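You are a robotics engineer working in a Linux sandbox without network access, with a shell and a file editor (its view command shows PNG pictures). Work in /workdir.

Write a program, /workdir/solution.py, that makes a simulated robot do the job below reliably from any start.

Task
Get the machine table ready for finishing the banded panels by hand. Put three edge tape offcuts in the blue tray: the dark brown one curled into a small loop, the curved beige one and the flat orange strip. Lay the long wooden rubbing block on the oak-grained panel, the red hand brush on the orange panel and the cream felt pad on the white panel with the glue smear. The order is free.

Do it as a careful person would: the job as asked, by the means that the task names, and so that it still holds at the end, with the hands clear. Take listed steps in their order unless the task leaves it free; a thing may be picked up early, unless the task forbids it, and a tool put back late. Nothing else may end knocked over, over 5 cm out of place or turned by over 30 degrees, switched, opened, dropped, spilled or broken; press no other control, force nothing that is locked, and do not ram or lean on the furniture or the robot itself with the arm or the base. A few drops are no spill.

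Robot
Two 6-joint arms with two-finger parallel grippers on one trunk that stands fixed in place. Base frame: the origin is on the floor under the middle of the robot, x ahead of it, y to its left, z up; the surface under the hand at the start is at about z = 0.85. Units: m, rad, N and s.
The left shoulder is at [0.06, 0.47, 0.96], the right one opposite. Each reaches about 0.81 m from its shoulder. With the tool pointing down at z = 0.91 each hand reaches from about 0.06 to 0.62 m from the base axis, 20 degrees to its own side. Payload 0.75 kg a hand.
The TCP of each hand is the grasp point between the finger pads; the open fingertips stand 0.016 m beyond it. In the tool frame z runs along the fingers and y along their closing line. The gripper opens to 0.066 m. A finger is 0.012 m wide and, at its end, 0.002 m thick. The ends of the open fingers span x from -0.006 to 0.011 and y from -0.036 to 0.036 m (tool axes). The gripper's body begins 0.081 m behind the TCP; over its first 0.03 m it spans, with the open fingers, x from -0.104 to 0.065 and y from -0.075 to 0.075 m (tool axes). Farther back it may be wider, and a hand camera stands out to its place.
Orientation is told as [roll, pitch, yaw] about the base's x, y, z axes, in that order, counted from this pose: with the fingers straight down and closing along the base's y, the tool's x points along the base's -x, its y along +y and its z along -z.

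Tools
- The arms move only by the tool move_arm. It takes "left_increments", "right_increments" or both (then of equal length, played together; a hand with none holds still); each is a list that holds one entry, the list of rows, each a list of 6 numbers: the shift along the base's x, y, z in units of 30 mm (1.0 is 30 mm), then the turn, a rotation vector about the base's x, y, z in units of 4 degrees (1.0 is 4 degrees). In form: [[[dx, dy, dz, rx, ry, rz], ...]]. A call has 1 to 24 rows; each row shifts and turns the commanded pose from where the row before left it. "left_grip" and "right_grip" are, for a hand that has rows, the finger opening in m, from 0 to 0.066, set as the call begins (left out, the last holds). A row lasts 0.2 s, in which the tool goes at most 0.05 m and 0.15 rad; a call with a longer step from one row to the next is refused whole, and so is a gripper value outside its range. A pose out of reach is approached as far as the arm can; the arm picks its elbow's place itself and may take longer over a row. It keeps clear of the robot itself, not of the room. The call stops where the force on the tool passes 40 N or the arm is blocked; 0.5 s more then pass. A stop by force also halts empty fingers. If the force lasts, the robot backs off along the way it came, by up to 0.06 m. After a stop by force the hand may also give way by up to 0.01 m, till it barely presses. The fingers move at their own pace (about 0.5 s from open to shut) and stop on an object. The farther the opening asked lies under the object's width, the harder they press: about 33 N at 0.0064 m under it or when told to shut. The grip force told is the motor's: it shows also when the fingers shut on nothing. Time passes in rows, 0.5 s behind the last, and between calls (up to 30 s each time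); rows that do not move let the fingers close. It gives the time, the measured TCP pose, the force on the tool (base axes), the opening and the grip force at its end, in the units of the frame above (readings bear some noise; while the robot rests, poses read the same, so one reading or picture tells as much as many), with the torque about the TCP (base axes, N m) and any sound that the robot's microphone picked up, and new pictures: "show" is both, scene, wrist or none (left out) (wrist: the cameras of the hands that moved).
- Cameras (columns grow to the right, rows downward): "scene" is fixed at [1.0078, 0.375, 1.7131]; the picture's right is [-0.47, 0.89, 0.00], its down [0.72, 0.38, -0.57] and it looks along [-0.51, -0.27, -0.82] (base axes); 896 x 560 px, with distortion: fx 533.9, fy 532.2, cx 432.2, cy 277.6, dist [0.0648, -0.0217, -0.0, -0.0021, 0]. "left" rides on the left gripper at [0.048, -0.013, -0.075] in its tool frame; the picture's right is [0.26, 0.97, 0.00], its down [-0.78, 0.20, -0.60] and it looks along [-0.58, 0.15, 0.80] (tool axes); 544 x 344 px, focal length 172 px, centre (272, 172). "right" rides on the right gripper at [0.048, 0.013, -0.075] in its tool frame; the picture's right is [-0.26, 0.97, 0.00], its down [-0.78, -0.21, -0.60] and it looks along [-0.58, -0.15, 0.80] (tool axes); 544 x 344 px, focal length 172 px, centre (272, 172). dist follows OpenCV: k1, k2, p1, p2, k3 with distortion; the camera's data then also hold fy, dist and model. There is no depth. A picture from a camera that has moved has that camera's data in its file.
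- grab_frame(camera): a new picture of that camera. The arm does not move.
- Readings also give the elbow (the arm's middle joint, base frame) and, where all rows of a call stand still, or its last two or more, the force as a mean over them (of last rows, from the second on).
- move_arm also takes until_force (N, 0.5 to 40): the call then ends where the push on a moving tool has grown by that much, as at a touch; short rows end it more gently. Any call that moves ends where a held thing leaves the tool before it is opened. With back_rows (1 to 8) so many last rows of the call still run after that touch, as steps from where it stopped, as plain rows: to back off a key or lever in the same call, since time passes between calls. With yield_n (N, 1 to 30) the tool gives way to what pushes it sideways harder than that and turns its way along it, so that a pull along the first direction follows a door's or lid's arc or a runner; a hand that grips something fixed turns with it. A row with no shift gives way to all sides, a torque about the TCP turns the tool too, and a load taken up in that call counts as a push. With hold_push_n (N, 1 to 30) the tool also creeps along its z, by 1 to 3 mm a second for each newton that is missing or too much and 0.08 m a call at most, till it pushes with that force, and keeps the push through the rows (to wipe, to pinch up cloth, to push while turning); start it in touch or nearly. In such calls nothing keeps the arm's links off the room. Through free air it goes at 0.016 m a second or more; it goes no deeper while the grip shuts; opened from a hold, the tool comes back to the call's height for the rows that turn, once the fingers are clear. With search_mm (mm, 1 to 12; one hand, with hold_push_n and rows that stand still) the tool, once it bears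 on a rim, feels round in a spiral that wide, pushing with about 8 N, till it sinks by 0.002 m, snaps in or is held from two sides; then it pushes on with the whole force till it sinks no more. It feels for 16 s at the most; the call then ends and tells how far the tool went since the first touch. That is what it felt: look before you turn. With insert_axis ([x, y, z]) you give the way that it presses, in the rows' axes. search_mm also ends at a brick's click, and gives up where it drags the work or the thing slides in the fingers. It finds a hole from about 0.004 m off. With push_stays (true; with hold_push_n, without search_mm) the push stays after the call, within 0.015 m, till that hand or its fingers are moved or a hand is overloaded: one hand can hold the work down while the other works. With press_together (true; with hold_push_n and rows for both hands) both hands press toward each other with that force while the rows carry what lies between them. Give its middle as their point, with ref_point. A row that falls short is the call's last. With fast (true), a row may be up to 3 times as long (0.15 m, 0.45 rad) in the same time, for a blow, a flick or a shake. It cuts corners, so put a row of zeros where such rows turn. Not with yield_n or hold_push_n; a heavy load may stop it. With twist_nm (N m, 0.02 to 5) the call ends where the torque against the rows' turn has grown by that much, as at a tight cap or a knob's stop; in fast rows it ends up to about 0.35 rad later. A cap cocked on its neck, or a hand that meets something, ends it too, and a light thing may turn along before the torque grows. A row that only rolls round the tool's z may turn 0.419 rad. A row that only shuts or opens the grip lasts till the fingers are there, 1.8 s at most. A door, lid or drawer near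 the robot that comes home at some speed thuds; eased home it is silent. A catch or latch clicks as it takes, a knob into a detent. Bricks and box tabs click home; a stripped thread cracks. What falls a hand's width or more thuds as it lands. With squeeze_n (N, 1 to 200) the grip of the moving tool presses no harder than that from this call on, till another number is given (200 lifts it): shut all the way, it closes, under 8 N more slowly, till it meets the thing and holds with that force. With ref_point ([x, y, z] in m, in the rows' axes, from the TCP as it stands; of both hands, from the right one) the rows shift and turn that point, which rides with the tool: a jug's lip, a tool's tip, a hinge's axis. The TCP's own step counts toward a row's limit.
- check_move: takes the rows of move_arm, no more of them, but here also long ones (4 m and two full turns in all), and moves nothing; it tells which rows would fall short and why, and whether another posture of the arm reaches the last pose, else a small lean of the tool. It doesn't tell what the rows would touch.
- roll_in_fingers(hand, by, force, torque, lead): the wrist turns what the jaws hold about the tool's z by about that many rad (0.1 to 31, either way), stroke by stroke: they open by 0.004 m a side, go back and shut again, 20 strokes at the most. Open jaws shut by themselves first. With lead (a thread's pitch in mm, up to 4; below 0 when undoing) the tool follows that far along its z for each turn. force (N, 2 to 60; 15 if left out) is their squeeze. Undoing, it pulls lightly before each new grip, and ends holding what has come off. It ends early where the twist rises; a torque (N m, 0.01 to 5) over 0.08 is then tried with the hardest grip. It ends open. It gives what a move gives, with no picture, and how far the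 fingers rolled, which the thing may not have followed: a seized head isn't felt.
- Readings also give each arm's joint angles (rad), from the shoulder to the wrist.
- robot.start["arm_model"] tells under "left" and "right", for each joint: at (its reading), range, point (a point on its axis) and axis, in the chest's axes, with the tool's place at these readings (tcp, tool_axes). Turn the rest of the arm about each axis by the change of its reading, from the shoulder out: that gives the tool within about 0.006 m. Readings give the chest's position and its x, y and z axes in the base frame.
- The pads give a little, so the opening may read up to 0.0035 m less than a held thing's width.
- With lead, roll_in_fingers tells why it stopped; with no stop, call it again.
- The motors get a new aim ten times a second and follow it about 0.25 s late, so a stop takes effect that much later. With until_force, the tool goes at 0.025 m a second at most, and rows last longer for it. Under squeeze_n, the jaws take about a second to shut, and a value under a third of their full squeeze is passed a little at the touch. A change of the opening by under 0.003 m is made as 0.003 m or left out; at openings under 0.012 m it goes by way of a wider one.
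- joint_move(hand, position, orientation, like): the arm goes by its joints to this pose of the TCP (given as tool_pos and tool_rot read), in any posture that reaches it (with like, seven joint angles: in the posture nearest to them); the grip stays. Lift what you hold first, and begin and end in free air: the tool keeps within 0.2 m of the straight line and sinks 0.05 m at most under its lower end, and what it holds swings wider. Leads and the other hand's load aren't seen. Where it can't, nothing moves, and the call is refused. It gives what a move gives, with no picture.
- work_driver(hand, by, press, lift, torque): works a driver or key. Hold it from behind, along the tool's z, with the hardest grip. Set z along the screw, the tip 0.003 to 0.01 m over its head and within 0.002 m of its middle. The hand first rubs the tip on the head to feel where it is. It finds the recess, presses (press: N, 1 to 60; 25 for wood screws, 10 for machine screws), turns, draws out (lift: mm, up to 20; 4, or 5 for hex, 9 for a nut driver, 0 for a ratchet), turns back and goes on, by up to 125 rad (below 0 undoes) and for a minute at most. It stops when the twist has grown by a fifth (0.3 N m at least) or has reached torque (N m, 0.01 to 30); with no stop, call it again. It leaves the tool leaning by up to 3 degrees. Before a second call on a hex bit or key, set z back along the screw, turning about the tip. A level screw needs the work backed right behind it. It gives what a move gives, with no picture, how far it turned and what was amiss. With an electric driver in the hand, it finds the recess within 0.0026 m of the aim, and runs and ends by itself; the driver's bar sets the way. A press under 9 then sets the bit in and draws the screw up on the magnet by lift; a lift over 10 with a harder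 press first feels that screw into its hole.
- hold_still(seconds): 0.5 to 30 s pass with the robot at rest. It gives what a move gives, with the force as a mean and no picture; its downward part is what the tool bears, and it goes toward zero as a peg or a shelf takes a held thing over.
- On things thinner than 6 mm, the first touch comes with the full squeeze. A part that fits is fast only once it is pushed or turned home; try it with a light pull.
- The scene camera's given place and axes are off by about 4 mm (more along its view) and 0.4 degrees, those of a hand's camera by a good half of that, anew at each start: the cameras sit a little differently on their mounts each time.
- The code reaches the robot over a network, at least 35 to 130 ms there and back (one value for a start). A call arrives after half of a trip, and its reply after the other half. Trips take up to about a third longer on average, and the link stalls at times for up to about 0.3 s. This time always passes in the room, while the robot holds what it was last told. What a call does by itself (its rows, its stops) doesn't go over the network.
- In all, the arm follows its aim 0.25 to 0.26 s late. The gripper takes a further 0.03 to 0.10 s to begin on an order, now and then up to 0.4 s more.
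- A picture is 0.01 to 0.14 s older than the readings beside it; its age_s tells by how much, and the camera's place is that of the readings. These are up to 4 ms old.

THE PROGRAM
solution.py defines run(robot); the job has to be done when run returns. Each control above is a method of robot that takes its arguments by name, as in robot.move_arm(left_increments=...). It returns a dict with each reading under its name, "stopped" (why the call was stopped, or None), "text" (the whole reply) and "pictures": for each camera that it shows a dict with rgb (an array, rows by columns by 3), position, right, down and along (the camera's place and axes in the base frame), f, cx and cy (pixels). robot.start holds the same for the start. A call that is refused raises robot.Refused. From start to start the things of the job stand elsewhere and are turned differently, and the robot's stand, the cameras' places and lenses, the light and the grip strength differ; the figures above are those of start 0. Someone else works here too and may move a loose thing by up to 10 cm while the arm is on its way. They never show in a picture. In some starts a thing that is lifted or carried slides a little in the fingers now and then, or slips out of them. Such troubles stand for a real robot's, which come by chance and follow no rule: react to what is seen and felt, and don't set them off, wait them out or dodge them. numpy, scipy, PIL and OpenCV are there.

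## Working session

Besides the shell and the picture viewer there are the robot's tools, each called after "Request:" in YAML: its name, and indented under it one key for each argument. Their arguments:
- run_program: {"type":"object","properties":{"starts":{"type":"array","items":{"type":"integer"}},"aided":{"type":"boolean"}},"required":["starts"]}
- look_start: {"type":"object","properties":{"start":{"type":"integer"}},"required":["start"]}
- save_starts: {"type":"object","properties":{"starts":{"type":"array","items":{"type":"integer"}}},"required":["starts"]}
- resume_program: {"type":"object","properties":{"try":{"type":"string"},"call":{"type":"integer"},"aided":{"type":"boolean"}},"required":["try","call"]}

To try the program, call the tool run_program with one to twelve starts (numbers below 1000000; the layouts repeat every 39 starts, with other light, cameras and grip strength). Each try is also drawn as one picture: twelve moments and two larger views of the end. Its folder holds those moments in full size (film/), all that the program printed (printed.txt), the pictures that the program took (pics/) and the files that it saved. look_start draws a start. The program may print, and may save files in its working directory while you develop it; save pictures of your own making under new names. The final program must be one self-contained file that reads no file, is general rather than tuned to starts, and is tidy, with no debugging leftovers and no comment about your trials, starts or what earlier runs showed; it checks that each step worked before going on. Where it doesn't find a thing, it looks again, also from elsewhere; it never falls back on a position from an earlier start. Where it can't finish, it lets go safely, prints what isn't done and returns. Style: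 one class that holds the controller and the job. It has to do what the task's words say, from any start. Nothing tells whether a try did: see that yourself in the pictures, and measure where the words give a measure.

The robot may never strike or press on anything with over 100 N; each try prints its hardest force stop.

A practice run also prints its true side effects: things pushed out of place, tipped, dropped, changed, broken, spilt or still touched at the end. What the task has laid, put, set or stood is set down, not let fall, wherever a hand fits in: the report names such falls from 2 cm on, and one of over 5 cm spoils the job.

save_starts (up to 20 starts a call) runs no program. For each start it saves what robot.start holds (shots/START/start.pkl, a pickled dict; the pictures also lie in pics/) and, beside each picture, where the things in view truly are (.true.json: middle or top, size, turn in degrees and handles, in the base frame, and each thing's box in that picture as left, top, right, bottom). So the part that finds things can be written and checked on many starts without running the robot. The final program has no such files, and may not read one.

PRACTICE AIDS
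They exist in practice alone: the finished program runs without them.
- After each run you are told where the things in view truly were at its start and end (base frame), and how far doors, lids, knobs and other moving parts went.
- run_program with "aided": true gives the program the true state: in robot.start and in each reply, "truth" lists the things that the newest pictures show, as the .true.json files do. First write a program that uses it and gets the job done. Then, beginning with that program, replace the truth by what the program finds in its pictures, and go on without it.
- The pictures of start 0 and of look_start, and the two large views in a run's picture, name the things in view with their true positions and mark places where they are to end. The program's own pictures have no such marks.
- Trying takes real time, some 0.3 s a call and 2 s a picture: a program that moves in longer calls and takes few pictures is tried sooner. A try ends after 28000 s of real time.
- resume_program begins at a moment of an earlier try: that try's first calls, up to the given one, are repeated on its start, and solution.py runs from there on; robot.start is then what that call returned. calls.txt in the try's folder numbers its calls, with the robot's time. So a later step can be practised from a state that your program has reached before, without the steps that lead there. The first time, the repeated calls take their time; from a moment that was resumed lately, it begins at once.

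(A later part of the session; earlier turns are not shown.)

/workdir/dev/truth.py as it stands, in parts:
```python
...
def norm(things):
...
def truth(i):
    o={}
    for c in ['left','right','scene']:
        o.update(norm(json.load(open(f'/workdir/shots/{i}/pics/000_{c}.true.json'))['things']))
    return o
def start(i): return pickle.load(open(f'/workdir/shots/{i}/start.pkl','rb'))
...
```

```bash
cd /workdir/dev; cat vis.py; cat shapes.py
```

```text
from types import SimpleNamespace

import cv2
import numpy as np
from scipy.spatial import ConvexHull
from scipy.spatial.transform import Rotation

TABLE = 0.85
UP = np.array([0.0, 0.0, 1.0])
DEG = np.pi / 180


# ---------------------------------------------------------------- poses (4 x 4)

def pose(rotation=np.eye(3), position=(0, 0, 0)):
    out = np.eye(4)
    out[:3, :3], out[:3, 3] = rotation, position
    return out


def turn(vector):
    return Rotation.from_rotvec(vector).as_matrix()


def flat(x, y, yaw, z=TABLE):
    return pose(turn(yaw * UP), (x, y, z))


def apply(frame, points):
    return points @ frame[:3, :3].T + frame[:3, 3]


def nudged(frame, step):
    """The frame shifted by step[:3] and turned about its own origin by step[3:]."""
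    return pose(turn(step[3:]) @ frame[:3, :3], frame[:3, 3] + step[:3])


def between(start, end):
    """The step that nudges start into end."""
    spin = Rotation.from_matrix(end[:3, :3] @ start[:3, :3].T).as_rotvec()
    return np.r_[end[:3, 3] - start[:3, 3], spin]


def yaw_of(frame):
    return np.arctan2(frame[1, 0], frame[0, 0])


def unit(vectors):
    return vectors / (np.linalg.norm(vectors, axis=-1, keepdims=True) + 1e-12)


# ---------------------------------------------------------------- shapes, as convex parts

def rounded(length, width, radius, steps=3):
    """The outline of a rectangle with round corners."""
    points = []
    for k, (sx, sy) in enumerate(((1, 1), (-1, 1), (-1, -1), (1, -1))):
        angles = (k + np.linspace(0, 1, steps)) * np.pi / 2
        middle = np.array([sx * (length / 2 - radius), sy * (width / 2 - radius)])
        points.extend(middle + radius * np.c_[np.cos(angles), np.sin(angles)])
    return np.array(points)


def at_height(outline, z):
    return np.c_[outline, np.full(len(outline), z)]


def slab(length, width, height, bevel=0.0002):
    """A box with bevelled edges, standing on the origin."""
    full, face = rounded(length, width, bevel, 2), rounded(length - 2 * bevel, width - 2 * bevel, 0, 1)
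    return np.vstack([at_height(face, 0), at_height(full, bevel),
                      at_height(full, height - bevel), at_height(face, height)])


def wall(line, height, thickness):
    """A thin upright wall along a line, one part for each of its stretches."""
    side = unit(np.gradient(line, axis=0)) @ np.array([[0, 1], [-1, 0]]) * thickness / 2
    parts = []
    for k in range(len(line) - 1):
        foot = np.vstack([line[k:k + 2] + side[k:k + 2], line[k:k + 2] - side[k:k + 2]])
        parts.append(np.vstack([at_height(foot, 0), at_height(foot, height)]))
    return parts


def bar(*sections):
    """A bar along x through eight-sided sections (x, half width, bottom, top, bevel)."""
    points = []
    for x, half, bottom, top, bevel in sections:
        points.extend((x, y, z + (bottom + top) / 2) for y, z in rounded(2 * half, top - bottom, bevel, 2))
    return np.array(points)


def shape(parts, colour, period, plain=()):
    """Parts that show the colour, and plain ones that only hide things or stand in the way."""
    solids = list(parts) + list(plain)
    faces = [np.unique(ConvexHull(part).equations.round(6), axis=0) for part in solids]
    most = max(len(face) for face in faces)
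    planes = np.array([np.resize(face, (most, 4)) for face in faces])
    return SimpleNamespace(parts=list(parts), solids=solids, planes=planes, colour=colour, period=period,
                           points=np.vstack(solids))


def pierced(thing, eye, points, reach, margin=0.0):
    """Which sight lines from the eye pass through the thing, up to reach times the way to the points."""
    inverse = np.linalg.inv(thing.pose)
    start, rays = apply(inverse, eye), (points - eye) @ inverse[:3, :3].T
    planes = thing.shape.planes
    room = margin - planes[..., :3] @ start - planes[..., 3]
    rate = np.einsum('pfk,nk->npf', planes[..., :3], rays)
    crossing = room / np.where(abs(rate) < 1e-12, 1e-12, rate)
    enter = np.where(rate <= -1e-12, crossing, 0).max(axis=2)
    leave = np.where(rate > -1e-12, crossing, reach).min(axis=2)
    return (np.maximum(enter, 0) < np.minimum(leave, reach)).any(axis=1)


# ---------------------------------------------------------------- pictures

def ramp(values, low, high):
    return np.clip((values - low) / (high - low), 0, 1)


def project(view, points, frame=None):
    frame = view.pose if frame is None else frame
    local = (points - frame[:3, 3]) @ frame[:3, :3]
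    depth = local[..., 2:]
    return np.where(depth > 0.01, local[..., :2] / np.maximum(depth, 0.01) * view.focal + view.centre, -1e4)


def sample(image, pixels, outside=0.0):
    """The image's values at pixels, an array of any shape that ends in 2."""
    listed = pixels.reshape(-1, 2).astype(np.float32)
    padded = np.resize(listed, (len(listed) // 1024 + 1, 1024, 2))
    values = cv2.remap(image, padded, None, cv2.INTER_LINEAR, borderValue=outside)
    return values.reshape(-1, *image.shape[2:])[:len(listed)].reshape(pixels.shape[:-1] + image.shape[2:])


def make_view(picture):
    """A pinhole view with one map for each colour, judged against the colour of the table."""
    rgb = np.asarray(picture['rgb'], np.float32)
    focal = np.array([picture['f'], picture.get('fy', picture['f'])])
    centre = np.array([picture['cx'], picture['cy']]) - 0.5
    clear = np.ones(rgb.shape[:2], np.float32)
    if picture.get('dist') is not None:
        lens = np.array([[focal[0], 0, centre[0]], [0, focal[1], centre[1]], [0, 0, 1]])
        rgb, clear = (cv2.undistort(image, lens, np.asarray(picture['dist'], float)) for image in (rgb, clear))
    axes = Rotation.from_matrix(np.array([picture[k] for k in ('right', 'down', 'along')]).T).as_matrix()
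    view = SimpleNamespace(rgb=rgb, focal=focal, centre=centre, pose=pose(axes, picture['position']),
                           clear=cv2.erode(clear, np.ones((3, 3)), borderValue=0), blurred={})
    logs = np.log(cv2.GaussianBlur(rgb, (0, 0), 0.7) + 6)
    tint = np.dstack([logs[..., 0] - logs[..., 1], logs[..., 1] - logs[..., 2], logs.mean(axis=2)])
    grid = np.mgrid[0.24:0.9:0.005, -0.4:0.6:0.005].reshape(2, -1).T
    tints = sample(tint, project(view, at_height(grid, TABLE)))
    tints = tints[(abs(tints[:, :2]).max(axis=1) < 0.2) & (tints[:, 2] > 4.3)]
    view.table = table_tint(tints)
    view.tint = tint - view.table
    view.colours = colour_maps(view.tint)
    return view


def table_tint(tints):
    """The table is the bluest of the wide, pale surfaces."""
    if len(tints) < 50:
        return np.array([0.03, -0.04, 5.1], np.float32)
    bluest = np.percentile(tints[:, 1], 25)
    return np.median(tints[abs(tints[:, 1] - bluest) < 0.025], axis=0)


def colour_maps(tint):
    red, yellow, light = tint[..., 0], tint[..., 1], tint[..., 2]
    hue, strength = np.arctan2(yellow, red) / DEG, np.hypot(red, yellow)

    def hued(low, high, weakest):
        return ramp(hue, low - 5, low + 5) * ramp(hue, high + 5, high - 5) * ramp(strength, 0.6 * weakest, 1.4 * weakest)

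    pale = ramp(strength, 0.24, 0.17) * ramp(light, -1.1, -0.8) * ramp(yellow - abs(red), 0.0, 0.03)
    return {
        'red': hued(-15, 18, 0.3),
        'orange': hued(24, 53, 0.22) * ramp(light, -1.4, -1.0),
        'wood': hued(53, 76, 0.16),
        'beige': hued(48, 78, 0.1),
        'brown': hued(15, 62, 0.05) * ramp(strength, 0.42, 0.32) * ramp(light, -0.5, -0.9),
        'blue': ramp(-red - 0.5 * yellow, 0.07, 0.17),
        'cream': pale * ramp(yellow, 0.035, 0.075),
        'black': ramp(light, -0.45, -0.75) * ramp(strength, 0.2, 0.12),
        'white': pale * ramp(yellow, 0.015, 0.045) * ramp(light, -0.5, -0.2),
    }


def colour_map(view, colour, blur=0.0):
    if (colour, blur) not in view.blurred:
        image = view.colours[colour].astype(np.float32)
        view.blurred[colour, blur] = cv2.GaussianBlur(image, (0, 0), blur) if blur else image
    return view.blurred[colour, blur]


# ---------------------------------------------------------------- matching shapes to pictures

def contour(view, thing, spacing=0.005):
    """Points on the thing's outline as the camera sees it, each with a point just outside and one inside."""
    eye = view.pose[:3, 3]
    forward = unit(thing.pose[:3, 3] - eye + UP * (thing.pose[2, 3] - eye[2]) * 10)
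    across = unit(np.cross(forward, [1.0, 0.0, 0.0]))
    axes = np.array([across, np.cross(forward, across), forward]).T
    points, outward, middles, lengths = [], [], [], []
    for part in thing.shape.parts:
        corners = apply(thing.pose, part)
        local = (corners - eye) @ axes
        order = cv2.convexHull((local[:, :2] / np.maximum(local[:, 2:], 0.005)).astype(np.float32),
                               returnPoints=False)[:, 0]
        starts, ends = corners[order], corners[np.roll(order, -1)]
        length = np.linalg.norm(ends - starts, axis=1)
        counts = np.round(length / spacing + 0.2).astype(int)
        edge = np.repeat(np.arange(len(order)), counts)
        share = (np.arange(len(edge)) - np.repeat(np.cumsum(counts) - counts, counts) + 0.5) / counts[edge]
        normal = unit(np.cross(starts - eye, ends - eye))
        normal *= -np.sign(normal @ (corners.mean(axis=0) - eye))[:, None]
        points.append(starts[edge] + share[:, None] * (ends - starts)[edge])
        outward.append(normal[edge])
        middles.append((normal @ (eye - corners.mean(axis=0)))[edge])
    points, outward, depth = np.vstack(points), np.vstack(outward), np.concatenate(middles)
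    free = ~pierced(thing, eye, points + 0.0012 * outward, 10.0)
    return SimpleNamespace(points=points[free], outward=outward[free], depth=depth[free])


def in_sight(view, points, blockers):
    shown = sample(view.clear, project(view, points)) > 0.99
    for blocker in blockers:
        if shown.any():
            shown[shown] = ~pierced(blocker, view.pose[:3, 3], points[shown], 0.97, 0.002)
    return shown


def visible_contour(view, thing, blockers, spacing=0.005):
    rim = contour(view, thing, spacing)
    shown = in_sight(view, rim.points, [other for other in blockers if other is not thing])
    return SimpleNamespace(points=rim.points[shown], outward=rim.outward[shown], depth=rim.depth[shown],
                           share=shown.mean() if len(shown) else 0.0)


def flanks(view, rim, gap):
    """Points about gap pixels inside and outside the contour."""
    reach = gap * np.linalg.norm(rim.points - view.pose[:3, 3], axis=1) / view.focal[0]
    return (rim.points - np.minimum(reach, rim.depth)[:, None] * rim.outward,
            rim.points + reach[:, None] * rim.outward)


def find_edges(view, thing, rim, span):
    """For each contour point: its pixel, its normal, how far along that the colour ends, and how clearly."""
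    pixels = project(view, rim.points)
    along = unit(project(view, rim.points + 1e-4 * np.cross(rim.outward, unit(rim.points - view.pose[:3, 3]))) - pixels)
    normals = along[:, ::-1] * [1, -1]
    normals *= np.sign(np.sum(normals * (project(view, rim.points + 1e-4 * rim.outward) - pixels), axis=1))[:, None]
    steps = np.arange(-span - 3, span + 3.1, 0.5)
    line = pixels[:, None] + steps[:, None] * normals[:, None]
    like = sample(colour_map(view, thing.shape.colour), line)
    clear = sample(view.clear, line) > 0.99
    middle = np.arange(6, len(steps) - 6)
    inner = np.max([like[:, middle - k] for k in (2, 3, 4)], axis=0)
    contrast = (inner - (like[:, middle + 2] + like[:, middle + 4]) / 2) * clear[:, middle - 5] * clear[:, middle + 5]
    rgb = sample(view.rgb, line)
    slope = np.linalg.norm(rgb[:, middle + 1] - rgb[:, middle - 1], axis=2)
    merit = np.maximum(contrast, 0) * np.sqrt(slope + 2) * np.exp(-0.5 * (steps[middle] / span) ** 2)
    rows, best = np.arange(len(pixels))[:, None], merit.argmax(axis=1)[:, None]
    near = np.clip(best + np.arange(-3, 4), 0, len(middle) - 1)
    weight = np.maximum(slope[rows, near] - 0.6 * slope[rows, near].max(axis=1, keepdims=True), 1e-6)
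    shift = (weight * steps[middle][near]).sum(axis=1) / weight.sum(axis=1)
    return pixels, normals, shift, contrast[rows, best][:, 0]


def refine(view, things, blockers, camera_spread, spans=(10, 6, 4, 3)):
    """Move the camera and the things, each within its spread, until their contours lie on the colour edges."""
    bodies = [view] + list(things)
    first = [body.pose for body in bodies]
    spread = np.concatenate([camera_spread] + [thing.spread for thing in things]) + 1e-7
    for span in spans:
        rows, shifts, weights, owners = [np.zeros((0, len(spread)))], [[]], [[]], [[]]
        for k, thing in enumerate(things, 1):
            rim = visible_contour(view, thing, blockers)
            thing.share, thing.match = rim.share, 0.0
            if len(rim.points) < 4:
                continue
            pixels, normals, shift, contrast = find_edges(view, thing, rim, span)
            thing.match = np.mean((contrast > 0.3) & (abs(shift) < 1.8))
            pull = np.stack([np.sum((project(view, rim.points + 1e-5 * axis) - pixels) * normals, axis=1)
                             for axis in np.eye(3)], axis=1) / 1e-5
            row = np.zeros((len(pull), len(spread)))
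            row[:, :6] = -np.c_[pull, np.cross(rim.points - view.pose[:3, 3], pull)]
            row[:, 6 * k:6 * k + 6] = np.c_[pull, np.cross(rim.points - thing.pose[:3, 3], pull)]
            pixel_steps = 0.005 * view.focal[0] / np.linalg.norm(rim.points - view.pose[:3, 3], axis=1)
            rows.append(row)
            shifts.append(shift)
            weights.append(ramp(contrast, 0.2, 0.6) * np.minimum(pixel_steps / 8, 1))
        rows, shifts, weights = np.vstack(rows), np.concatenate(shifts), np.concatenate(weights)
        drift = np.concatenate([between(start, body.pose) for start, body in zip(first, bodies)])
        step = np.zeros(len(spread))
        for tolerance in (span, span / 2, span / 3, span / 4):
            robust = weights / (1 + ((shifts - rows @ step) / tolerance) ** 2) ** 2
            normal = (rows * spread).T @ (robust[:, None] * rows * spread) + np.eye(len(spread))
            step = spread * np.linalg.solve(normal, (rows * spread).T @ (robust * shifts) - drift / spread)
        for k, body in enumerate(bodies):
            body.pose = nudged(body.pose, step[6 * k:6 * k + 6])
    view.residual = (shifts - rows @ step, weights)
    return spread * np.sqrt(np.diag(np.linalg.inv(normal)))


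def aim_camera(view, things, blockers, limit, step, gap):
    """Turn the camera to where the things' contours fit its picture best."""
    angles = np.arange(-limit, limit + step / 2, step)
    spins = np.array([(a, b, 0) for a in angles for b in angles])
    turns = Rotation.from_rotvec(spins).as_matrix()
    score = np.zeros(len(spins))
    for thing in things:
        rim = visible_contour(view, thing, blockers, 0.008)
        if len(rim.points) < 4:
            continue
        weight = 1 / np.linalg.norm(rim.points - view.pose[:3, 3], axis=1)
        values = []
        for points in flanks(view, rim, gap):
            local = np.einsum('nk,skj->snj', (points - view.pose[:3, 3]) @ view.pose[:3, :3], turns)
            values.append(sample(colour_map(view, thing.shape.colour, gap / 2), project(view, local, np.eye(4)), np.nan))
        score += np.nan_to_num(values[0] - values[1]) @ weight
    view.pose = view.pose @ pose(turns[score.argmax()])
from vis import *
def ellipse(a,b,n=20):
    t=np.linspace(0,2*np.pi,n+1); return np.c_[a*np.cos(t),b*np.sin(t)]
def arcline(r,half,y0,n=10):
    t=np.linspace(-half,half,n+1); return np.c_[r*np.sin(t), y0+r*(np.cos(t)-1)]
tr=rounded(0.167,0.117,0.009)
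SH=dict(
 block=shape([slab(.17,.0315,.032,.001)],'wood',np.pi),
 pad=shape([slab(.0845,.0545,.025,.003)],'cream',np.pi),
 oak=shape([slab(.26,.14,.018)],'wood',np.pi),
 white=shape([slab(.28,.16,.018)],'white',np.pi),
 orange=shape([slab(.3,.17,.018)],'orange',np.pi),
 strip=shape([slab(.07,.022,.001)],'orange',np.pi),
 tray=shape(wall(np.vstack([tr,tr[:1]]),.045,.002)+[np.vstack([at_height(tr,0),at_height(tr,.004)])],'blue',np.pi),
 loop=shape(wall(ellipse(.0445,.0247),.018,.001),'brown',np.pi),
 arc=shape(wall(arcline(.075,.833,0)@np.array([[np.cos(.215),np.sin(.215)],[-np.sin(.215),np.cos(.215)]])+[-.0047,.017],.022,.001),'beige',2*np.pi),
 brush=shape([bar((-.0195,.0167,.045,.0595,.003),(.107,.0167,.045,.0595,.003),(.1405,.013,.046,.059,.003)),bar((-.138,.0087,.0574,.075,.004),(0,.0107,.047,.068,.005))],'red',2*np.pi,[bar((-.012,.016,0,.045,.001),(.135,.016,0,.045,.001))]),
)
def from_truth(T,spread=(0.0005,0.0005,0,0,0,0.005)):
    return {n:SimpleNamespace(name=n,shape=SH[n],pose=flat(*T[n]['centre'][:2],np.radians(T[n]['yaw']),T[n]['foot_top_z'][0]),spread=np.array(spread)) for n in SH if n in T}
def draw(view,things,blockers=(),scale=2,extra=()):
    im=cv2.resize(np.clip(view.rgb,0,255).astype(np.uint8),None,fx=scale,fy=scale,interpolation=cv2.INTER_CUBIC)
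    for t in things:
        rim=visible_contour(view,t,blockers,0.003)
        for u in project(view,rim.points): cv2.circle(im,tuple(np.round((u+.5)*scale*8-4).astype(int)),5,(0,255,0),-1,cv2.LINE_AA,3)
    for P in extra:
        for u in project(view,np.atleast_2d(P)): cv2.circle(im,tuple(np.round((u+.5)*scale*8-4).astype(int)),10,(255,0,255),-1,cv2.LINE_AA,3)
    from PIL import Image
    return Image.fromarray(im)
def finger(s):
    tip=np.array([(-.0016,0,.016),(.0082,0,.016),(.0082,.0018,.016),(-.0016,.0018,.016)]); base=np.array([(-.02,.0045,-.04),(.02,0,-.04),(.02,.024,-.04),(-.016,.024,-.04)])
    mid=tip*.65+base*.35
    kn=np.array([(x,y,zz) for x,zz in((-.019,-.04),(.023,-.038),(.032,-.048),(.032,-.072),(-.021,-.058),(-.012,-.072)) for y in(0,.03)])
    m=np.array([1,s,1]); o=np.array([0,.0003,0])
    return shape([(np.vstack([tip,mid])+o)*m],'black',1,[(np.vstack([mid,base])+o)*m,kn*m])
FINGER={s:finger(s) for s in(-1,1)}
def fingers(Tt,w): return [SimpleNamespace(shape=FINGER[s],pose=Tt@pose(position=(0,s*w/2,0)),spread=np.zeros(6)) for s in(-1,1)]
```

```bash
cd /workdir/dev; cat base.py exp.py truth.py sheet.py
```

```text
import numpy as np, pickle, os
from scipy.spatial.transform import Rotation as Rot
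DOWN=np.diag([-1.,1.,-1.])
def rpy(r): return Rot.from_euler('xyz',r).as_matrix()@DOWN
def tool(yaw,tilt=0.,roll=0.):
    return Rot.from_euler('z',yaw).as_matrix()@Rot.from_euler('y',-tilt).as_matrix()@Rot.from_euler('x',roll).as_matrix()@DOWN
class Ctl:
    def __init__(s,robot):
        s.robot=robot; s.r=robot.start; s.n=0
        s.cmd={h:s.pose(h) for h in('left','right')}
    def pose(s,h): return np.array(s.r[h+'_tool_pos']),rpy(s.r[h+'_tool_rot'])
    def move(s,h,p=None,R=None,step=0.035,turn=0.14,grip=None,still=0,**kw):
        p0,R0=s.cmd[h]
        p=p0 if p is None else np.array(p,float); R=R0 if R is None else R
        w=Rot.from_matrix(R@R0.T).as_rotvec(); d=p-p0
        n=max(1,int(np.ceil(max(np.linalg.norm(d)/step,np.linalg.norm(w)/turn))))
        rows=[list(np.r_[d/n/0.03,np.degrees(w)/n/4])]*n+[[0]*6]*still
        show=kw.pop('show',None)
        for i in range(0,len(rows),24):
            a=dict(kw); a[h+'_increments']=[[[float(x) for x in r] for r in rows[i:i+24]]]
            if grip is not None: a[h+'_grip']=grip
            if show and i+24>=len(rows): a['show']=show
            s.r=s.robot.move_arm(**a)
            if s.r['stopped']: break
        s.cmd[h]=(p,R)
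        if s.r['stopped']:
            print('STOP',s.r['stopped']); s.cmd[h]=s.pose(h)
        if show: s.save(h)
        return s.r
    def save(s,h):
        pickle.dump(dict(s.r,hand=h,cmd=s.cmd[h]),open(f'shot{s.n:03d}.pkl','wb')); s.n+=1
    def pr(s,tag,h):
        r=s.r; print(tag,r['clock'],'cmd',np.round(s.cmd[h][0],4),r[h+'_tool_pos'],r[h+'_tool_rot'],r[h+'_contact_force'],r[h+'_width'],r[h+'_finger_force'],r['stopped'])
from base import *
from shapes import *
from truth import norm
np.set_printoptions(precision=4,suppress=True,linewidth=200)
def mask_fingers(v,fs):
    mask=np.zeros(v.clear.shape,np.uint8)
    for f in fs:
        for part in f.shape.solids:
            loc=apply(np.linalg.inv(v.pose)@f.pose,part); loc[:,2]=np.maximum(loc[:,2],.004); uv=loc[:,:2]/loc[:,2:]*v.focal+v.centre
            cv2.fillConvexPoly(mask,cv2.convexHull(uv.astype(np.int32)),1)
    v.clear*=1-cv2.dilate(mask,np.ones((5,5)))
class Exp(Ctl):
    def __init__(s,robot):
        super().__init__(robot); s.mount={}; s.off={h:np.zeros(6) for h in('left','right')}; s.k=0
        s.T=norm(robot.start['truth']); s.th=from_truth(s.T,(.001,.001,0,0,0,.01))
        for h in('left','right'):
            if h not in s.r['pictures']: s.r=robot.grab_frame(camera=h)|{k:v for k,v in s.r.items() if k not in('pictures','truth')}
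            v=make_view(s.r['pictures'][h]); Tt=s.read(h); fs=fingers(Tt,s.r[h+'_width'])
            refine(v,fs,[],np.array([.002]*3+[.001]*3),spans=(8,5,3,3)); s.mount[h]=np.linalg.inv(Tt)@v.pose
    def read(s,h): p,R=s.pose(h); return pose(R,p)
    def true(s,h): return nudged(s.read(h),s.off[h])
    def see(s,h,skip=(),tag=''):
        pic=s.r['pictures'].get(h)
        if pic is None: s.move(h,show='wrist'); pic=s.r['pictures'][h]
        if 'truth' in s.r: s.T.update(norm(s.r['truth'])); s.th=from_truth(s.T,(.001,.001,0,0,0,.01))
        v=make_view(pic); Tt=s.true(h); v.pose=Tt@s.mount[h]; mask_fingers(v,fingers(Tt,s.r[h+'_width']))
        use=[t for n,t in s.th.items() if n not in skip]; bl=list(s.th.values())
        aim_camera(v,use,bl,6*DEG,1.5*DEG,5)
        sd=refine(v,use,bl,np.array([.008]*3+[.03]*3))
        Tt=v.pose@np.linalg.inv(s.mount[h]); s.off[h]=between(s.read(h),Tt)
        tips=apply(Tt,np.array([[.0033,-s.r[h+'_width']/2,.016],[.0033,s.r[h+'_width']/2,.016]]))
        print(tag,'off',(s.off[h][:3]*1000).round(1),(s.off[h][3:]/DEG).round(1),'tipz',((tips[:,2]-TABLE)*1000).round(1),'tips in strip',(apply(np.linalg.inv(s.th['strip'].pose),tips)[:,:2]*1000).round(1).ravel(),'F',s.r[h+'_contact_force'],'cmd-read',((s.cmd[h][0]-s.pose(h)[0])*1000).round(1),'w',s.r[h+'_width'],s.r[h+'_finger_force'])
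        draw(v,s.th.values(),bl,1).save(f'fit{s.k:02d}.png'); s.k+=1
        return Tt
    def toward(s,h,p,R,**kw):
        e=between(s.true(h),pose(R,p)); c=nudged(pose(s.cmd[h][1],s.cmd[h][0]),e); return s.move(h,c[:3,3],c[:3,:3],**kw)
import json,pickle,numpy as np
NAMES={'curled dark offcut':'loop','blue offcut tray':'tray','curled tape offcut':'arc','wooden rubbing block':'block','oak drawer panel':'oak','hand brush':'brush','orange shelf panel':'orange','hard felt pad':'pad','white door panel':'white'}
def norm(things):
    o={}
    for t in things:
        n=t['name']
        if n in NAMES: o[NAMES[n]]=t
        elif n=='tape offcut' and abs(t['size'][0]-0.07)<0.003: o['strip']=t
        elif n=='tape offcut': o.setdefault('others',[]).append(t)
        else: o[n]=t
    return o
def truth(i):
    o={}
    for c in ['left','right','scene']:
        o.update(norm(json.load(open(f'/workdir/shots/{i}/pics/000_{c}.true.json'))['things']))
    return o
def start(i): return pickle.load(open(f'/workdir/shots/{i}/start.pkl','rb'))
def corners(t):
    a=np.radians(t['yaw']);u=np.array([np.cos(a),np.sin(a)]);v=np.array([-u[1],u[0]]);c=np.array(t['centre'][:2]);L,W=t['size'][:2]
    return np.array([c+u*L/2*i+v*W/2*j for i,j in[(1,1),(1,-1),(-1,-1),(-1,1)]])
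import sys
from PIL import Image, ImageDraw
def sheet(paths,out,cols,scale=1.0,crop=None,labels=None):
    ims=[Image.open(p).convert('RGB') if isinstance(p,str) else p for p in paths]
    if crop: ims=[i.crop(crop) for i in ims]
    ims=[i.resize((int(i.width*scale),int(i.height*scale)),Image.LANCZOS) for i in ims]
    w=max(i.width for i in ims);h=max(i.height for i in ims)
    rows=(len(ims)+cols-1)//cols
    S=Image.new('RGB',(w*cols,h*rows))
    d=ImageDraw.Draw(S)
    for k,i in enumerate(ims):
        S.paste(i,((k%cols)*w,(k//cols)*h))
        d.text(((k%cols)*w+3,(k//cols)*h+3),str(labels[k] if labels else k),fill=(255,255,0))
    S.save(out)
```

View /workdir/start0/pics/000_scene.png

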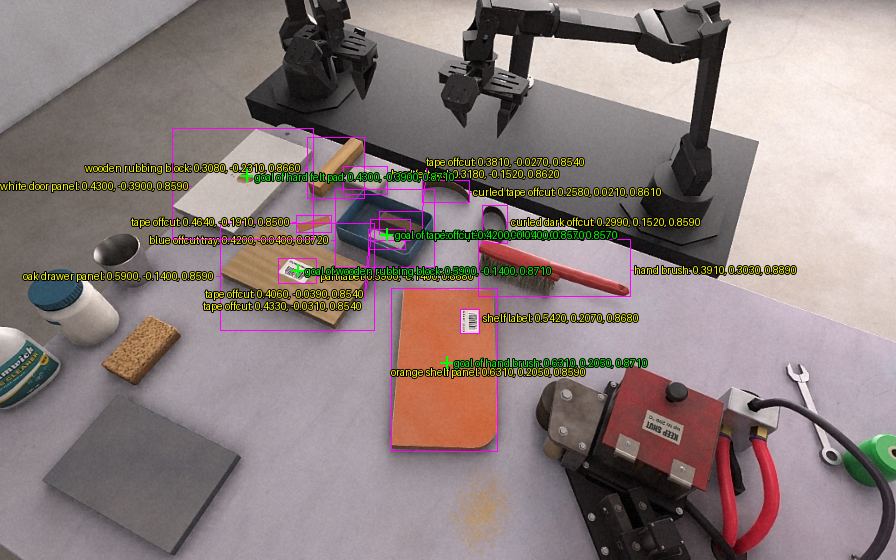

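```bash
cd /workdir/dev; python -c "
from truth import *
import pprint
s=start(0)
pprint.pprint(s['arm_model'])
print(s['text'][:3000])
pprint.pprint(truth(0),width=200)
print({k:(v if k!='rgb' else v.shape) for k,v in s['pictures']['scene'].items()})
"; ls ../view ../start0 ../start0/pics
```

```text
{'left': {'at': [1.05139, 0.26913, 0.0, 1.14563, -0.00017, 1.74079, 1.04964],
          'axis': [[0.0, 0.0, -1.0],
                   [0.8681, 0.4964, 0.0],
                   [0.0, 0.0, 0.0],
                   [0.8681, 0.4964, 0.0],
                   [-0.4904, 0.8575, -0.1555],
                   [0.8681, 0.4965, 0.0001],
                   [0.0068, -0.012, 0.9999]],
          'point': [[0.06, 0.47, -0.048],
                    [0.06, 0.47, 0.0],
                    [0.06, 0.47, 0.0],
                    [0.1281, 0.3509, 0.2734],
                    [0.2262, 0.1794, 0.3045],
                    [0.2752, 0.0937, 0.32],
                    [0.2745, 0.0949, 0.2153]],
          'range': [[-3.05433, 3.05433],
                    [-1.81514, 1.22173],
                    [0.0, 0.0],
                    [0.03491, 3.10669],
                    [-3.05433, 3.05433],
                    [-1.8326, 2.19911],
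                    [-3.05433, 3.05433]],
          'slides': [False, False, False, False, False, False, False],
          'tcp': [0.2739, 0.0961, 0.1203],
          'tool_axes': [[-1.0, 0.0008, 0.006],
                        [0.0009, 0.9999, 0.012],
                        [-0.006, 0.012, -0.9999]]},
 'right': {'at': [0.86813, 0.07575, 0.0, 1.40569, 0.0, 1.67098, 0.86708],
           'axis': [[0.0, 0.0, 1.0],
                    [-0.7631, 0.6463, 0.0],
                    [0.0, 0.0, 0.0],
                    [-0.7631, 0.6463, 0.0],
                    [0.6437, 0.76, 0.0893],
                    [-0.7631, 0.6463, -0.0001],
                    [-0.0069, -0.0082, -0.9999]],
           'point': [[0.06, -0.47, -0.0481],
                     [0.06, -0.47, 0.0],
                     [0.06, -0.47, 0.0],
                     [0.113, -0.4074, 0.2946],
                     [0.2418, -0.2554, 0.3125],
                     [0.3062, -0.1794, 0.3214],
                     [0.3054, -0.1802, 0.2167]],
           'range': [[-3.05433, 3.05433],
                     [-1.81514, 1.22173],
                     [0.0, 0.0],
                     [0.03491, 3.10669],
                     [-3.05433, 3.05433],
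                     [-1.8326, 2.19911],
                     [-3.05433, 3.05433]],
           'slides': [False, False, False, False, False, False, False],
           'tcp': [0.3049, -0.181, 0.1217],
           'tool_axes': [[-1.0, -0.0002, 0.0061],
                         [-0.0002, 1.0, -0.0082],
                         [-0.0061, -0.0082, -0.9999]]}}
clock: 0.0
left_tool_pos: [0.2739, 0.0961, 1.0803]
left_tool_rot: [0.012, 0.005, 0.0]
left_contact_force: [-0.1, -0.6, 0.3]
left_moment: [0.05, 0.02, 0.0]
left_width: 0.066
left_finger_force: 0.0
left_joint angles: [1.051, 0.269, 0.0, 1.145, 0.0, 1.74, 1.049]
left_elbow: [0.1279, 0.3511, 1.233]
right_tool_pos: [0.3048, -0.1809, 1.0818]
right_tool_rot: [-0.009, 0.005, 0.0]
right_contact_force: [-0.7, 0.0, 0.7]
right_moment: [0.01, 0.01, 0.01]
right_width: 0.066
right_finger_force: 0.1
right_joint angles: [0.867, 0.075, 0.0, 1.405, 0.0, 1.67, 0.867]
right_elbow: [0.113, -0.407, 1.2551]
chest position: [-0.0002, -0.0002, 0.96]
chest axes: [[1.0, 0.0, 0.0], [0.0, 1.0, 0.0], [0.0, 0.0, 1.0]]
{'arc': {'box': [422, 180, 469, 202], 'centre': [0.258, 0.021, 0.861], 'foot_top_z': [0.85, 0.872], 'name': 'curled tape offcut', 'size': [0.11, 0.039, 0.022], 'tilt': 0, 'yaw': 83.0},
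 'block': {'box': [307, 137, 364, 198], 'centre': [0.308, -0.231, 0.866], 'foot_top_z': [0.85, 0.882], 'name': 'wooden rubbing block', 'size': [0.17, 0.032, 0.032], 'tilt': 0, 'yaw': -2.0},
 'brush': {'box': [478, 239, 630, 296],
           'centre': [0.391, 0.303, 0.889],
           'foot_top_z': [0.85, 0.928],
           'handles': [[0.388, 0.387, 0.913]],
           'name': 'hand brush',
           'size': [0.284, 0.036, 0.078],
           'tilt': 0,
           'yaw': -88.0},
 'loop': {'box': [482, 205, 507, 243], 'centre': [0.299, 0.152, 0.859], 'foot_top_z': [0.85, 0.868], 'name': 'curled dark offcut', 'size': [0.098, 0.054, 0.018], 'tilt': 0, 'yaw': -147.0},
 'oak': {'box': [220, 223, 374, 330], 'centre': [0.59, -0.14, 0.859], 'foot_top_z': [0.85, 0.868], 'name': 'oak drawer panel', 'size': [0.26, 0.14, 0.018], 'tilt': 0, 'yaw': 90.0},
 'orange': {'box': [391, 288, 497, 451], 'centre': [0.631, 0.205, 0.859], 'foot_top_z': [0.85, 0.868], 'name': 'orange shelf panel', 'size': [0.3, 0.17, 0.018], 'tilt': 0, 'yaw': -155.0},
 'others': [{'box': [379, 211, 422, 234], 'centre': [0.381, -0.027, 0.854], 'foot_top_z': [0.854, 0.855], 'name': 'tape offcut', 'size': [0.094, 0.022, 0.001], 'tilt': 0, 'yaw': 90.0},
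            {'box': [370, 219, 410, 240], 'centre': [0.406, -0.039, 0.854], 'foot_top_z': [0.854, 0.855], 'name': 'tape offcut', 'size': [0.086, 0.022, 0.001], 'tilt': 0, 'yaw': 90.0},
            {'box': [368, 229, 405, 249], 'centre': [0.433, -0.031, 0.854], 'foot_top_z': [0.854, 0.855], 'name': 'tape offcut', 'size': [0.078, 0.022, 0.001], 'tilt': 0, 'yaw': 90.0}],
 'pad': {'box': [343, 166, 387, 194], 'centre': [0.318, -0.152, 0.862], 'foot_top_z': [0.85, 0.875], 'name': 'hard felt pad', 'size': [0.085, 0.055, 0.025], 'tilt': 0, 'yaw': -91.0},
 'part label': {'box': [278, 258, 316, 283], 'centre': [0.59, -0.14, 0.868], 'foot_top_z': [0.868, 0.869], 'name': 'part label', 'size': [0.06, 0.04, 0.0], 'tilt': 0, 'yaw': 90.0},
 'shelf label': {'box': [460, 309, 479, 333], 'centre': [0.542, 0.207, 0.868], 'foot_top_z': [0.868, 0.869], 'name': 'shelf label', 'size': [0.05, 0.034, 0.0], 'tilt': 0, 'yaw': -155.0},
 'strip': {'box': [296, 215, 331, 232], 'centre': [0.464, -0.191, 0.85], 'foot_top_z': [0.85, 0.851], 'name': 'tape offcut', 'size': [0.07, 0.022, 0.001], 'tilt': 0, 'yaw': -40.0},
 'tool drawer': {'axis': [-1.0, 0.0, 0.0], 'centre': [0.362, -0.197, 0.677], 'handles': [[0.183, -0.198, 0.69]], 'moves': 'slides', 'name': 'tool drawer', 'now': 0.0, 'shut_open': [0.0, 0.34]},
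 'tray': {'box': [335, 189, 434, 267], 'centre': [0.42, -0.04, 0.872], 'foot_top_z': [0.85, 0.895], 'name': 'blue offcut tray', 'size': [0.17, 0.12, 0.045], 'tilt': 0, 'yaw': 90.0},
 'white': {'box': [172, 128, 313, 239], 'centre': [0.43, -0.39, 0.859], 'foot_top_z': [0.85, 0.868], 'name': 'white door panel', 'size': [0.28, 0.16, 0.018], 'tilt': 0, 'yaw': 0.0}}
{'position': array([1.0078, 0.375 , 1.7131]), 'right': array([-0.4651,  0.8853,  0.    ]), 'down': array([ 0.7244,  0.3806, -0.5748]), 'along': array([-0.5088, -0.2673, -0.8183]), 'f': 533.9, 'cx': 432.2, 'cy': 277.6, 'fy': 532.2, 'dist': array([ 0.0648, -0.0217, -0.    , -0.0021,  0.    ]), 'model': 'radial', 'age_s': 0.073, 'rgb': (560, 896, 3)}
../start0:
pics

../start0/pics:
000_left.json
000_left.png
000_right.json
000_right.png
000_scene.json
000_scene.png

../view:
a.png
lay.png
s0.png
s12.png
s18.png
s6.png
sa.png
sb.png
w.png
```

```bash
cd /workdir/dev; cat > t8.py <<'E'
from truth import *
S={'L':np.array([.06,.47]),'R':np.array([.06,-.47])}
for i in range(39):
    T=truth(i); o=f'{i:2d} '
    for n in('strip','tray','block','oak','pad','white','brush','orange','loop','arc'):
        if n not in T: o+=f'| {n} --- '; continue
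        c=np.array(T[n]['centre'][:2]); d={k:np.linalg.norm(c-s) for k,s in S.items()}
        if n=='strip':
            o+=f'| st '+' '.join(f"{k}{d[k]:.2f}/{abs((T[n]['yaw']-np.degrees(np.arctan2(*(c-s)[::-1]))+90)%180-90):2.0f}" for k,s in S.items())
        elif n in('brush','orange','loop'): o+=f"| {n[:3]} L{d['L']:.2f}"
        elif n in('white',): o+=f"| {n[:3]} R{d['R']:.2f}"
        else: o+=f"| {n[:3]} L{d['L']:.2f} R{d['R']:.2f}"
    print(o.replace('0.','.'))
E
python t8.py
```

```text
 0 | st L.77/19 R.49/75| tra L.62 R.56| blo L.74 R.34| oak L.81 R.62| pad L.67 R.41| whi R.38| bru L.37| ora L.63| loo L.40| arc L.49 R.53
 1 | st L.77/22 R.51/66| tra L.65 R.59| blo L.81 R.42| oak L.83 R.66| pad L.69 R.37| whi R.42| bru L.34| ora L.72| loo L.49| arc L.54 R.51
 2 | st L.75/61 R.55/30| tra L.64 R.66| blo L.70 R.43| oak L.84 R.73| pad L.54 R.49| whi R.49| bru L.39| ora L.76| loo L.44| arc L.59 R.58
 3 | st L.66/33 R.56/46| tra L.54 R.65| blo L.68 R.43| oak L.73 R.69| pad L.52 R.50| whi R.42| bru L.42| ora L.60| loo L.30| arc L.40 R.65
 4 | st L.76/57 R.56/34| tra L.61 R.63| blo L.77 R.45| oak L.80 R.69| pad L.67 R.36| whi R.44| bru L.34| ora L.67| loo L.38| arc L.51 R.57
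 5 | st L.84/67 R.55/15| tra L.72 R.59| blo L.89 R.48| oak L.91 R.68| pad L.80 R.31| whi R.49| bru L.42| ora L.75| loo L.49| arc L.53 R.50
 6 | st L.79/49 R.57/36| tra L.67 R.61| blo L.81 R.43| oak L.86 R.68| pad L.69 R.42| whi R.48| bru L.41| ora L.75| loo L.43| arc L.58 R.52
 7 | st L.69/35 R.54/65| tra L.51 R.67| blo L.73 R.43| oak L.75 R.67| pad L.67 R.46| whi R.43| bru L.41| ora L.66| loo L.37| arc L.40 R.63
 8 | st L.71/70 R.55/25| tra L.62 R.63| blo L.73 R.45| oak L.81 R.69| pad L.61 R.51| whi R.42| bru L.35| ora L.68| loo L.38| arc L.47 R.57
 9 | st L.76/27 R.45/54| tra L.68 R.59| blo L.89 R.48| oak L.92 R.70| pad L.72 R.36| whi R.48| bru L.51| ora L.77| loo L.47| arc L.62 R.46
10 | st L.81/44 R.50/47| tra L.70 R.57| blo L.79 R.38| oak L.87 R.70| pad L.65 R.41| whi R.54| bru L.44| ora L.69| loo L.45| arc L.56 R.53
11 | st L.76/77 R.53/14| tra L.60 R.64| blo L.76 R.39| oak L.80 R.69| pad L.64 R.43| whi R.33| bru L.42| ora L.67| loo L.37| arc L.50 R.58
12 | st L.74/83 R.56/10| tra L.61 R.62| blo L.73 R.41| oak L.79 R.68| pad L.61 R.44| whi R.42| bru L.35| ora L.62| loo L.38| arc L.53 R.53
13 | st L.61/30 R.68/64| tra L.52 R.79| blo L.62 R.61| oak L.71 R.84| pad L.51 R.62| whi R.58| bru L.35| ora L.69| loo L.27| arc L.38 R.74
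14 | st L.64/37 R.64/49| tra L.49 R.81| blo L.58 R.56| oak L.68 R.82| pad L.44 R.62| whi R.51| bru L.32| ora L.70| loo L.34| arc L.33 R.76
15 | st L.79/73 R.53/18| tra L.65 R.60| blo L.81 R.42| oak L.84 R.67| pad L.69 R.40| whi R.43| bru L.41| ora L.71| loo L.42| arc L.56 R.51
16 | st L.82/60 R.52/26| tra L.66 R.67| blo L.82 R.40| oak L.92 R.69| pad L.71 R.39| whi R.37| bru L.47| ora L.75| loo L.50| arc L.64 R.46
17 | st L.79/69 R.54/19| tra L.69 R.61| blo L.84 R.50| oak L.87 R.71| pad L.72 R.38| whi R.54| bru L.39| ora L.72| loo L.42| arc L.57 R.54
18 | st L.73/51 R.50/48| tra L.57 R.58| blo L.74 R.37| oak L.75 R.63| pad L.65 R.42| whi R.37| bru L.25| ora L.53| loo L.37| arc L.47 R.59
19 | st L.73/87 R.48/ 8| tra L.56 R.58| blo L.75 R.37| oak L.75 R.62| pad L.64 R.39| whi R.36| bru L.32| ora L.61| loo L.38| arc L.48 R.55
20 | st L.75/68 R.49/29| tra L.64 R.59| blo L.82 R.46| oak L.85 R.68| pad L.72 R.35| whi R.45| bru L.37| ora L.67| loo L.45| arc L.55 R.49
21 | st L.76/71 R.51/22| tra L.66 R.60| blo L.77 R.41| oak L.84 R.67| pad L.69 R.42| whi R.46| bru L.47| ora L.76| loo L.42| arc L.59 R.47
22 | st L.73/79 R.57/13| tra L.62 R.63| blo L.77 R.45| oak L.81 R.69| pad L.65 R.45| whi R.44| bru L.45| ora L.73| loo L.43| arc L.44 R.62
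23 | st L.80/66 R.45/28| tra L.71 R.57| blo L.87 R.44| oak L.89 R.66| pad L.61 R.42| whi R.40| bru L.40| ora L.70| loo L.50| arc L.62 R.53
24 | st L.61/33 R.47/28| tra L.61 R.57| blo L.73 R.36| oak L.80 R.63| pad L.63 R.40| whi R.35| bru L.44| ora L.72| loo L.38| arc L.49 R.55
25 | st L.90/58 R.53/20| tra L.70 R.55| blo L.87 R.30| oak L.91 R.69| pad L.82 R.43| whi R.52| bru L.42| ora L.73| loo L.59| arc L.62 R.43
26 | st L.72/15 R.53/81| tra L.49 R.66| blo L.79 R.51| oak L.82 R.71| pad L.64 R.40| whi R.44| bru L.49| ora L.72| loo L.32| arc L.50 R.52
27 | st L.85/ 5 R.53/87| tra L.70 R.57| blo L.85 R.39| oak L.89 R.65| pad L.68 R.46| whi R.48| bru L.52| ora L.77| loo L.45| arc L.59 R.44
28 | st L.76/24 R.48/72| tra L.62 R.56| blo L.80 R.38| oak L.81 R.63| pad L.68 R.36| whi R.38| bru L.45| ora L.66| loo L.32| arc L.58 R.45
29 | st L.82/68 R.56/15| tra L.69 R.63| blo L.81 R.42| oak L.88 R.72| pad L.70 R.43| whi R.48| bru L.45| ora L.76| loo L.47| arc L.54 R.50
30 | st L.75/68 R.38/40| tra L.62 R.56| blo L.81 R.39| oak L.80 R.63| pad L.65 R.38| whi R.38| bru L.31| ora L.71| loo L.42| arc L.54 R.50
31 | st L.81/ 3 R.49/86| tra L.72 R.59| blo L.88 R.43| oak L.90 R.68| pad L.72 R.37| whi R.35| bru L.42| ora L.75| loo L.51| arc L.57 R.47
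32 | st L.78/ 7 R.45/77| tra L.67 R.59| blo L.85 R.40| oak L.92 R.69| pad L.73 R.36| whi R.48| bru L.39| ora L.70| loo L.52| arc L.63 R.45
33 | st L.72/61 R.56/32| tra L.61 R.62| blo L.75 R.43| oak L.80 R.68| pad L.61 R.45| whi R.43| bru L.34| ora L.72| loo L.47| arc L.45 R.58
34 | st L.72/57 R.50/42| tra L.60 R.61| blo L.73 R.43| oak L.79 R.67| pad L.61 R.45| whi R.44| bru L.40| ora L.66| loo L.33| arc L.48 R.59
35 | st L.70/39 R.51/60| tra L.59 R.64| blo L.77 R.45| oak L.80 R.69| pad L.64 R.39| whi R.43| bru L.35| ora L.73| loo L.39| arc L.48 R.58
36 | st L.57/39 R.65/61| tra L.52 R.76| blo L.62 R.60| oak L.70 R.84| pad L.39 R.65| whi R.49| bru L.44| ora L.71| loo L.28| arc L.34 R.82
37 | st L.67/ 9 R.50/65| tra L.68 R.63| blo L.79 R.48| oak L.83 R.72| pad L.69 R.39| whi R.55| bru L.44| ora L.76| loo L.52| arc L.53 R.49
38 | st L.76/26 R.59/61| tra L.64 R.65| blo L.77 R.50| oak L.83 R.72| pad L.63 R.45| whi R.51| bru L.32| ora L.60| loo L.39| arc L.52 R.59
```

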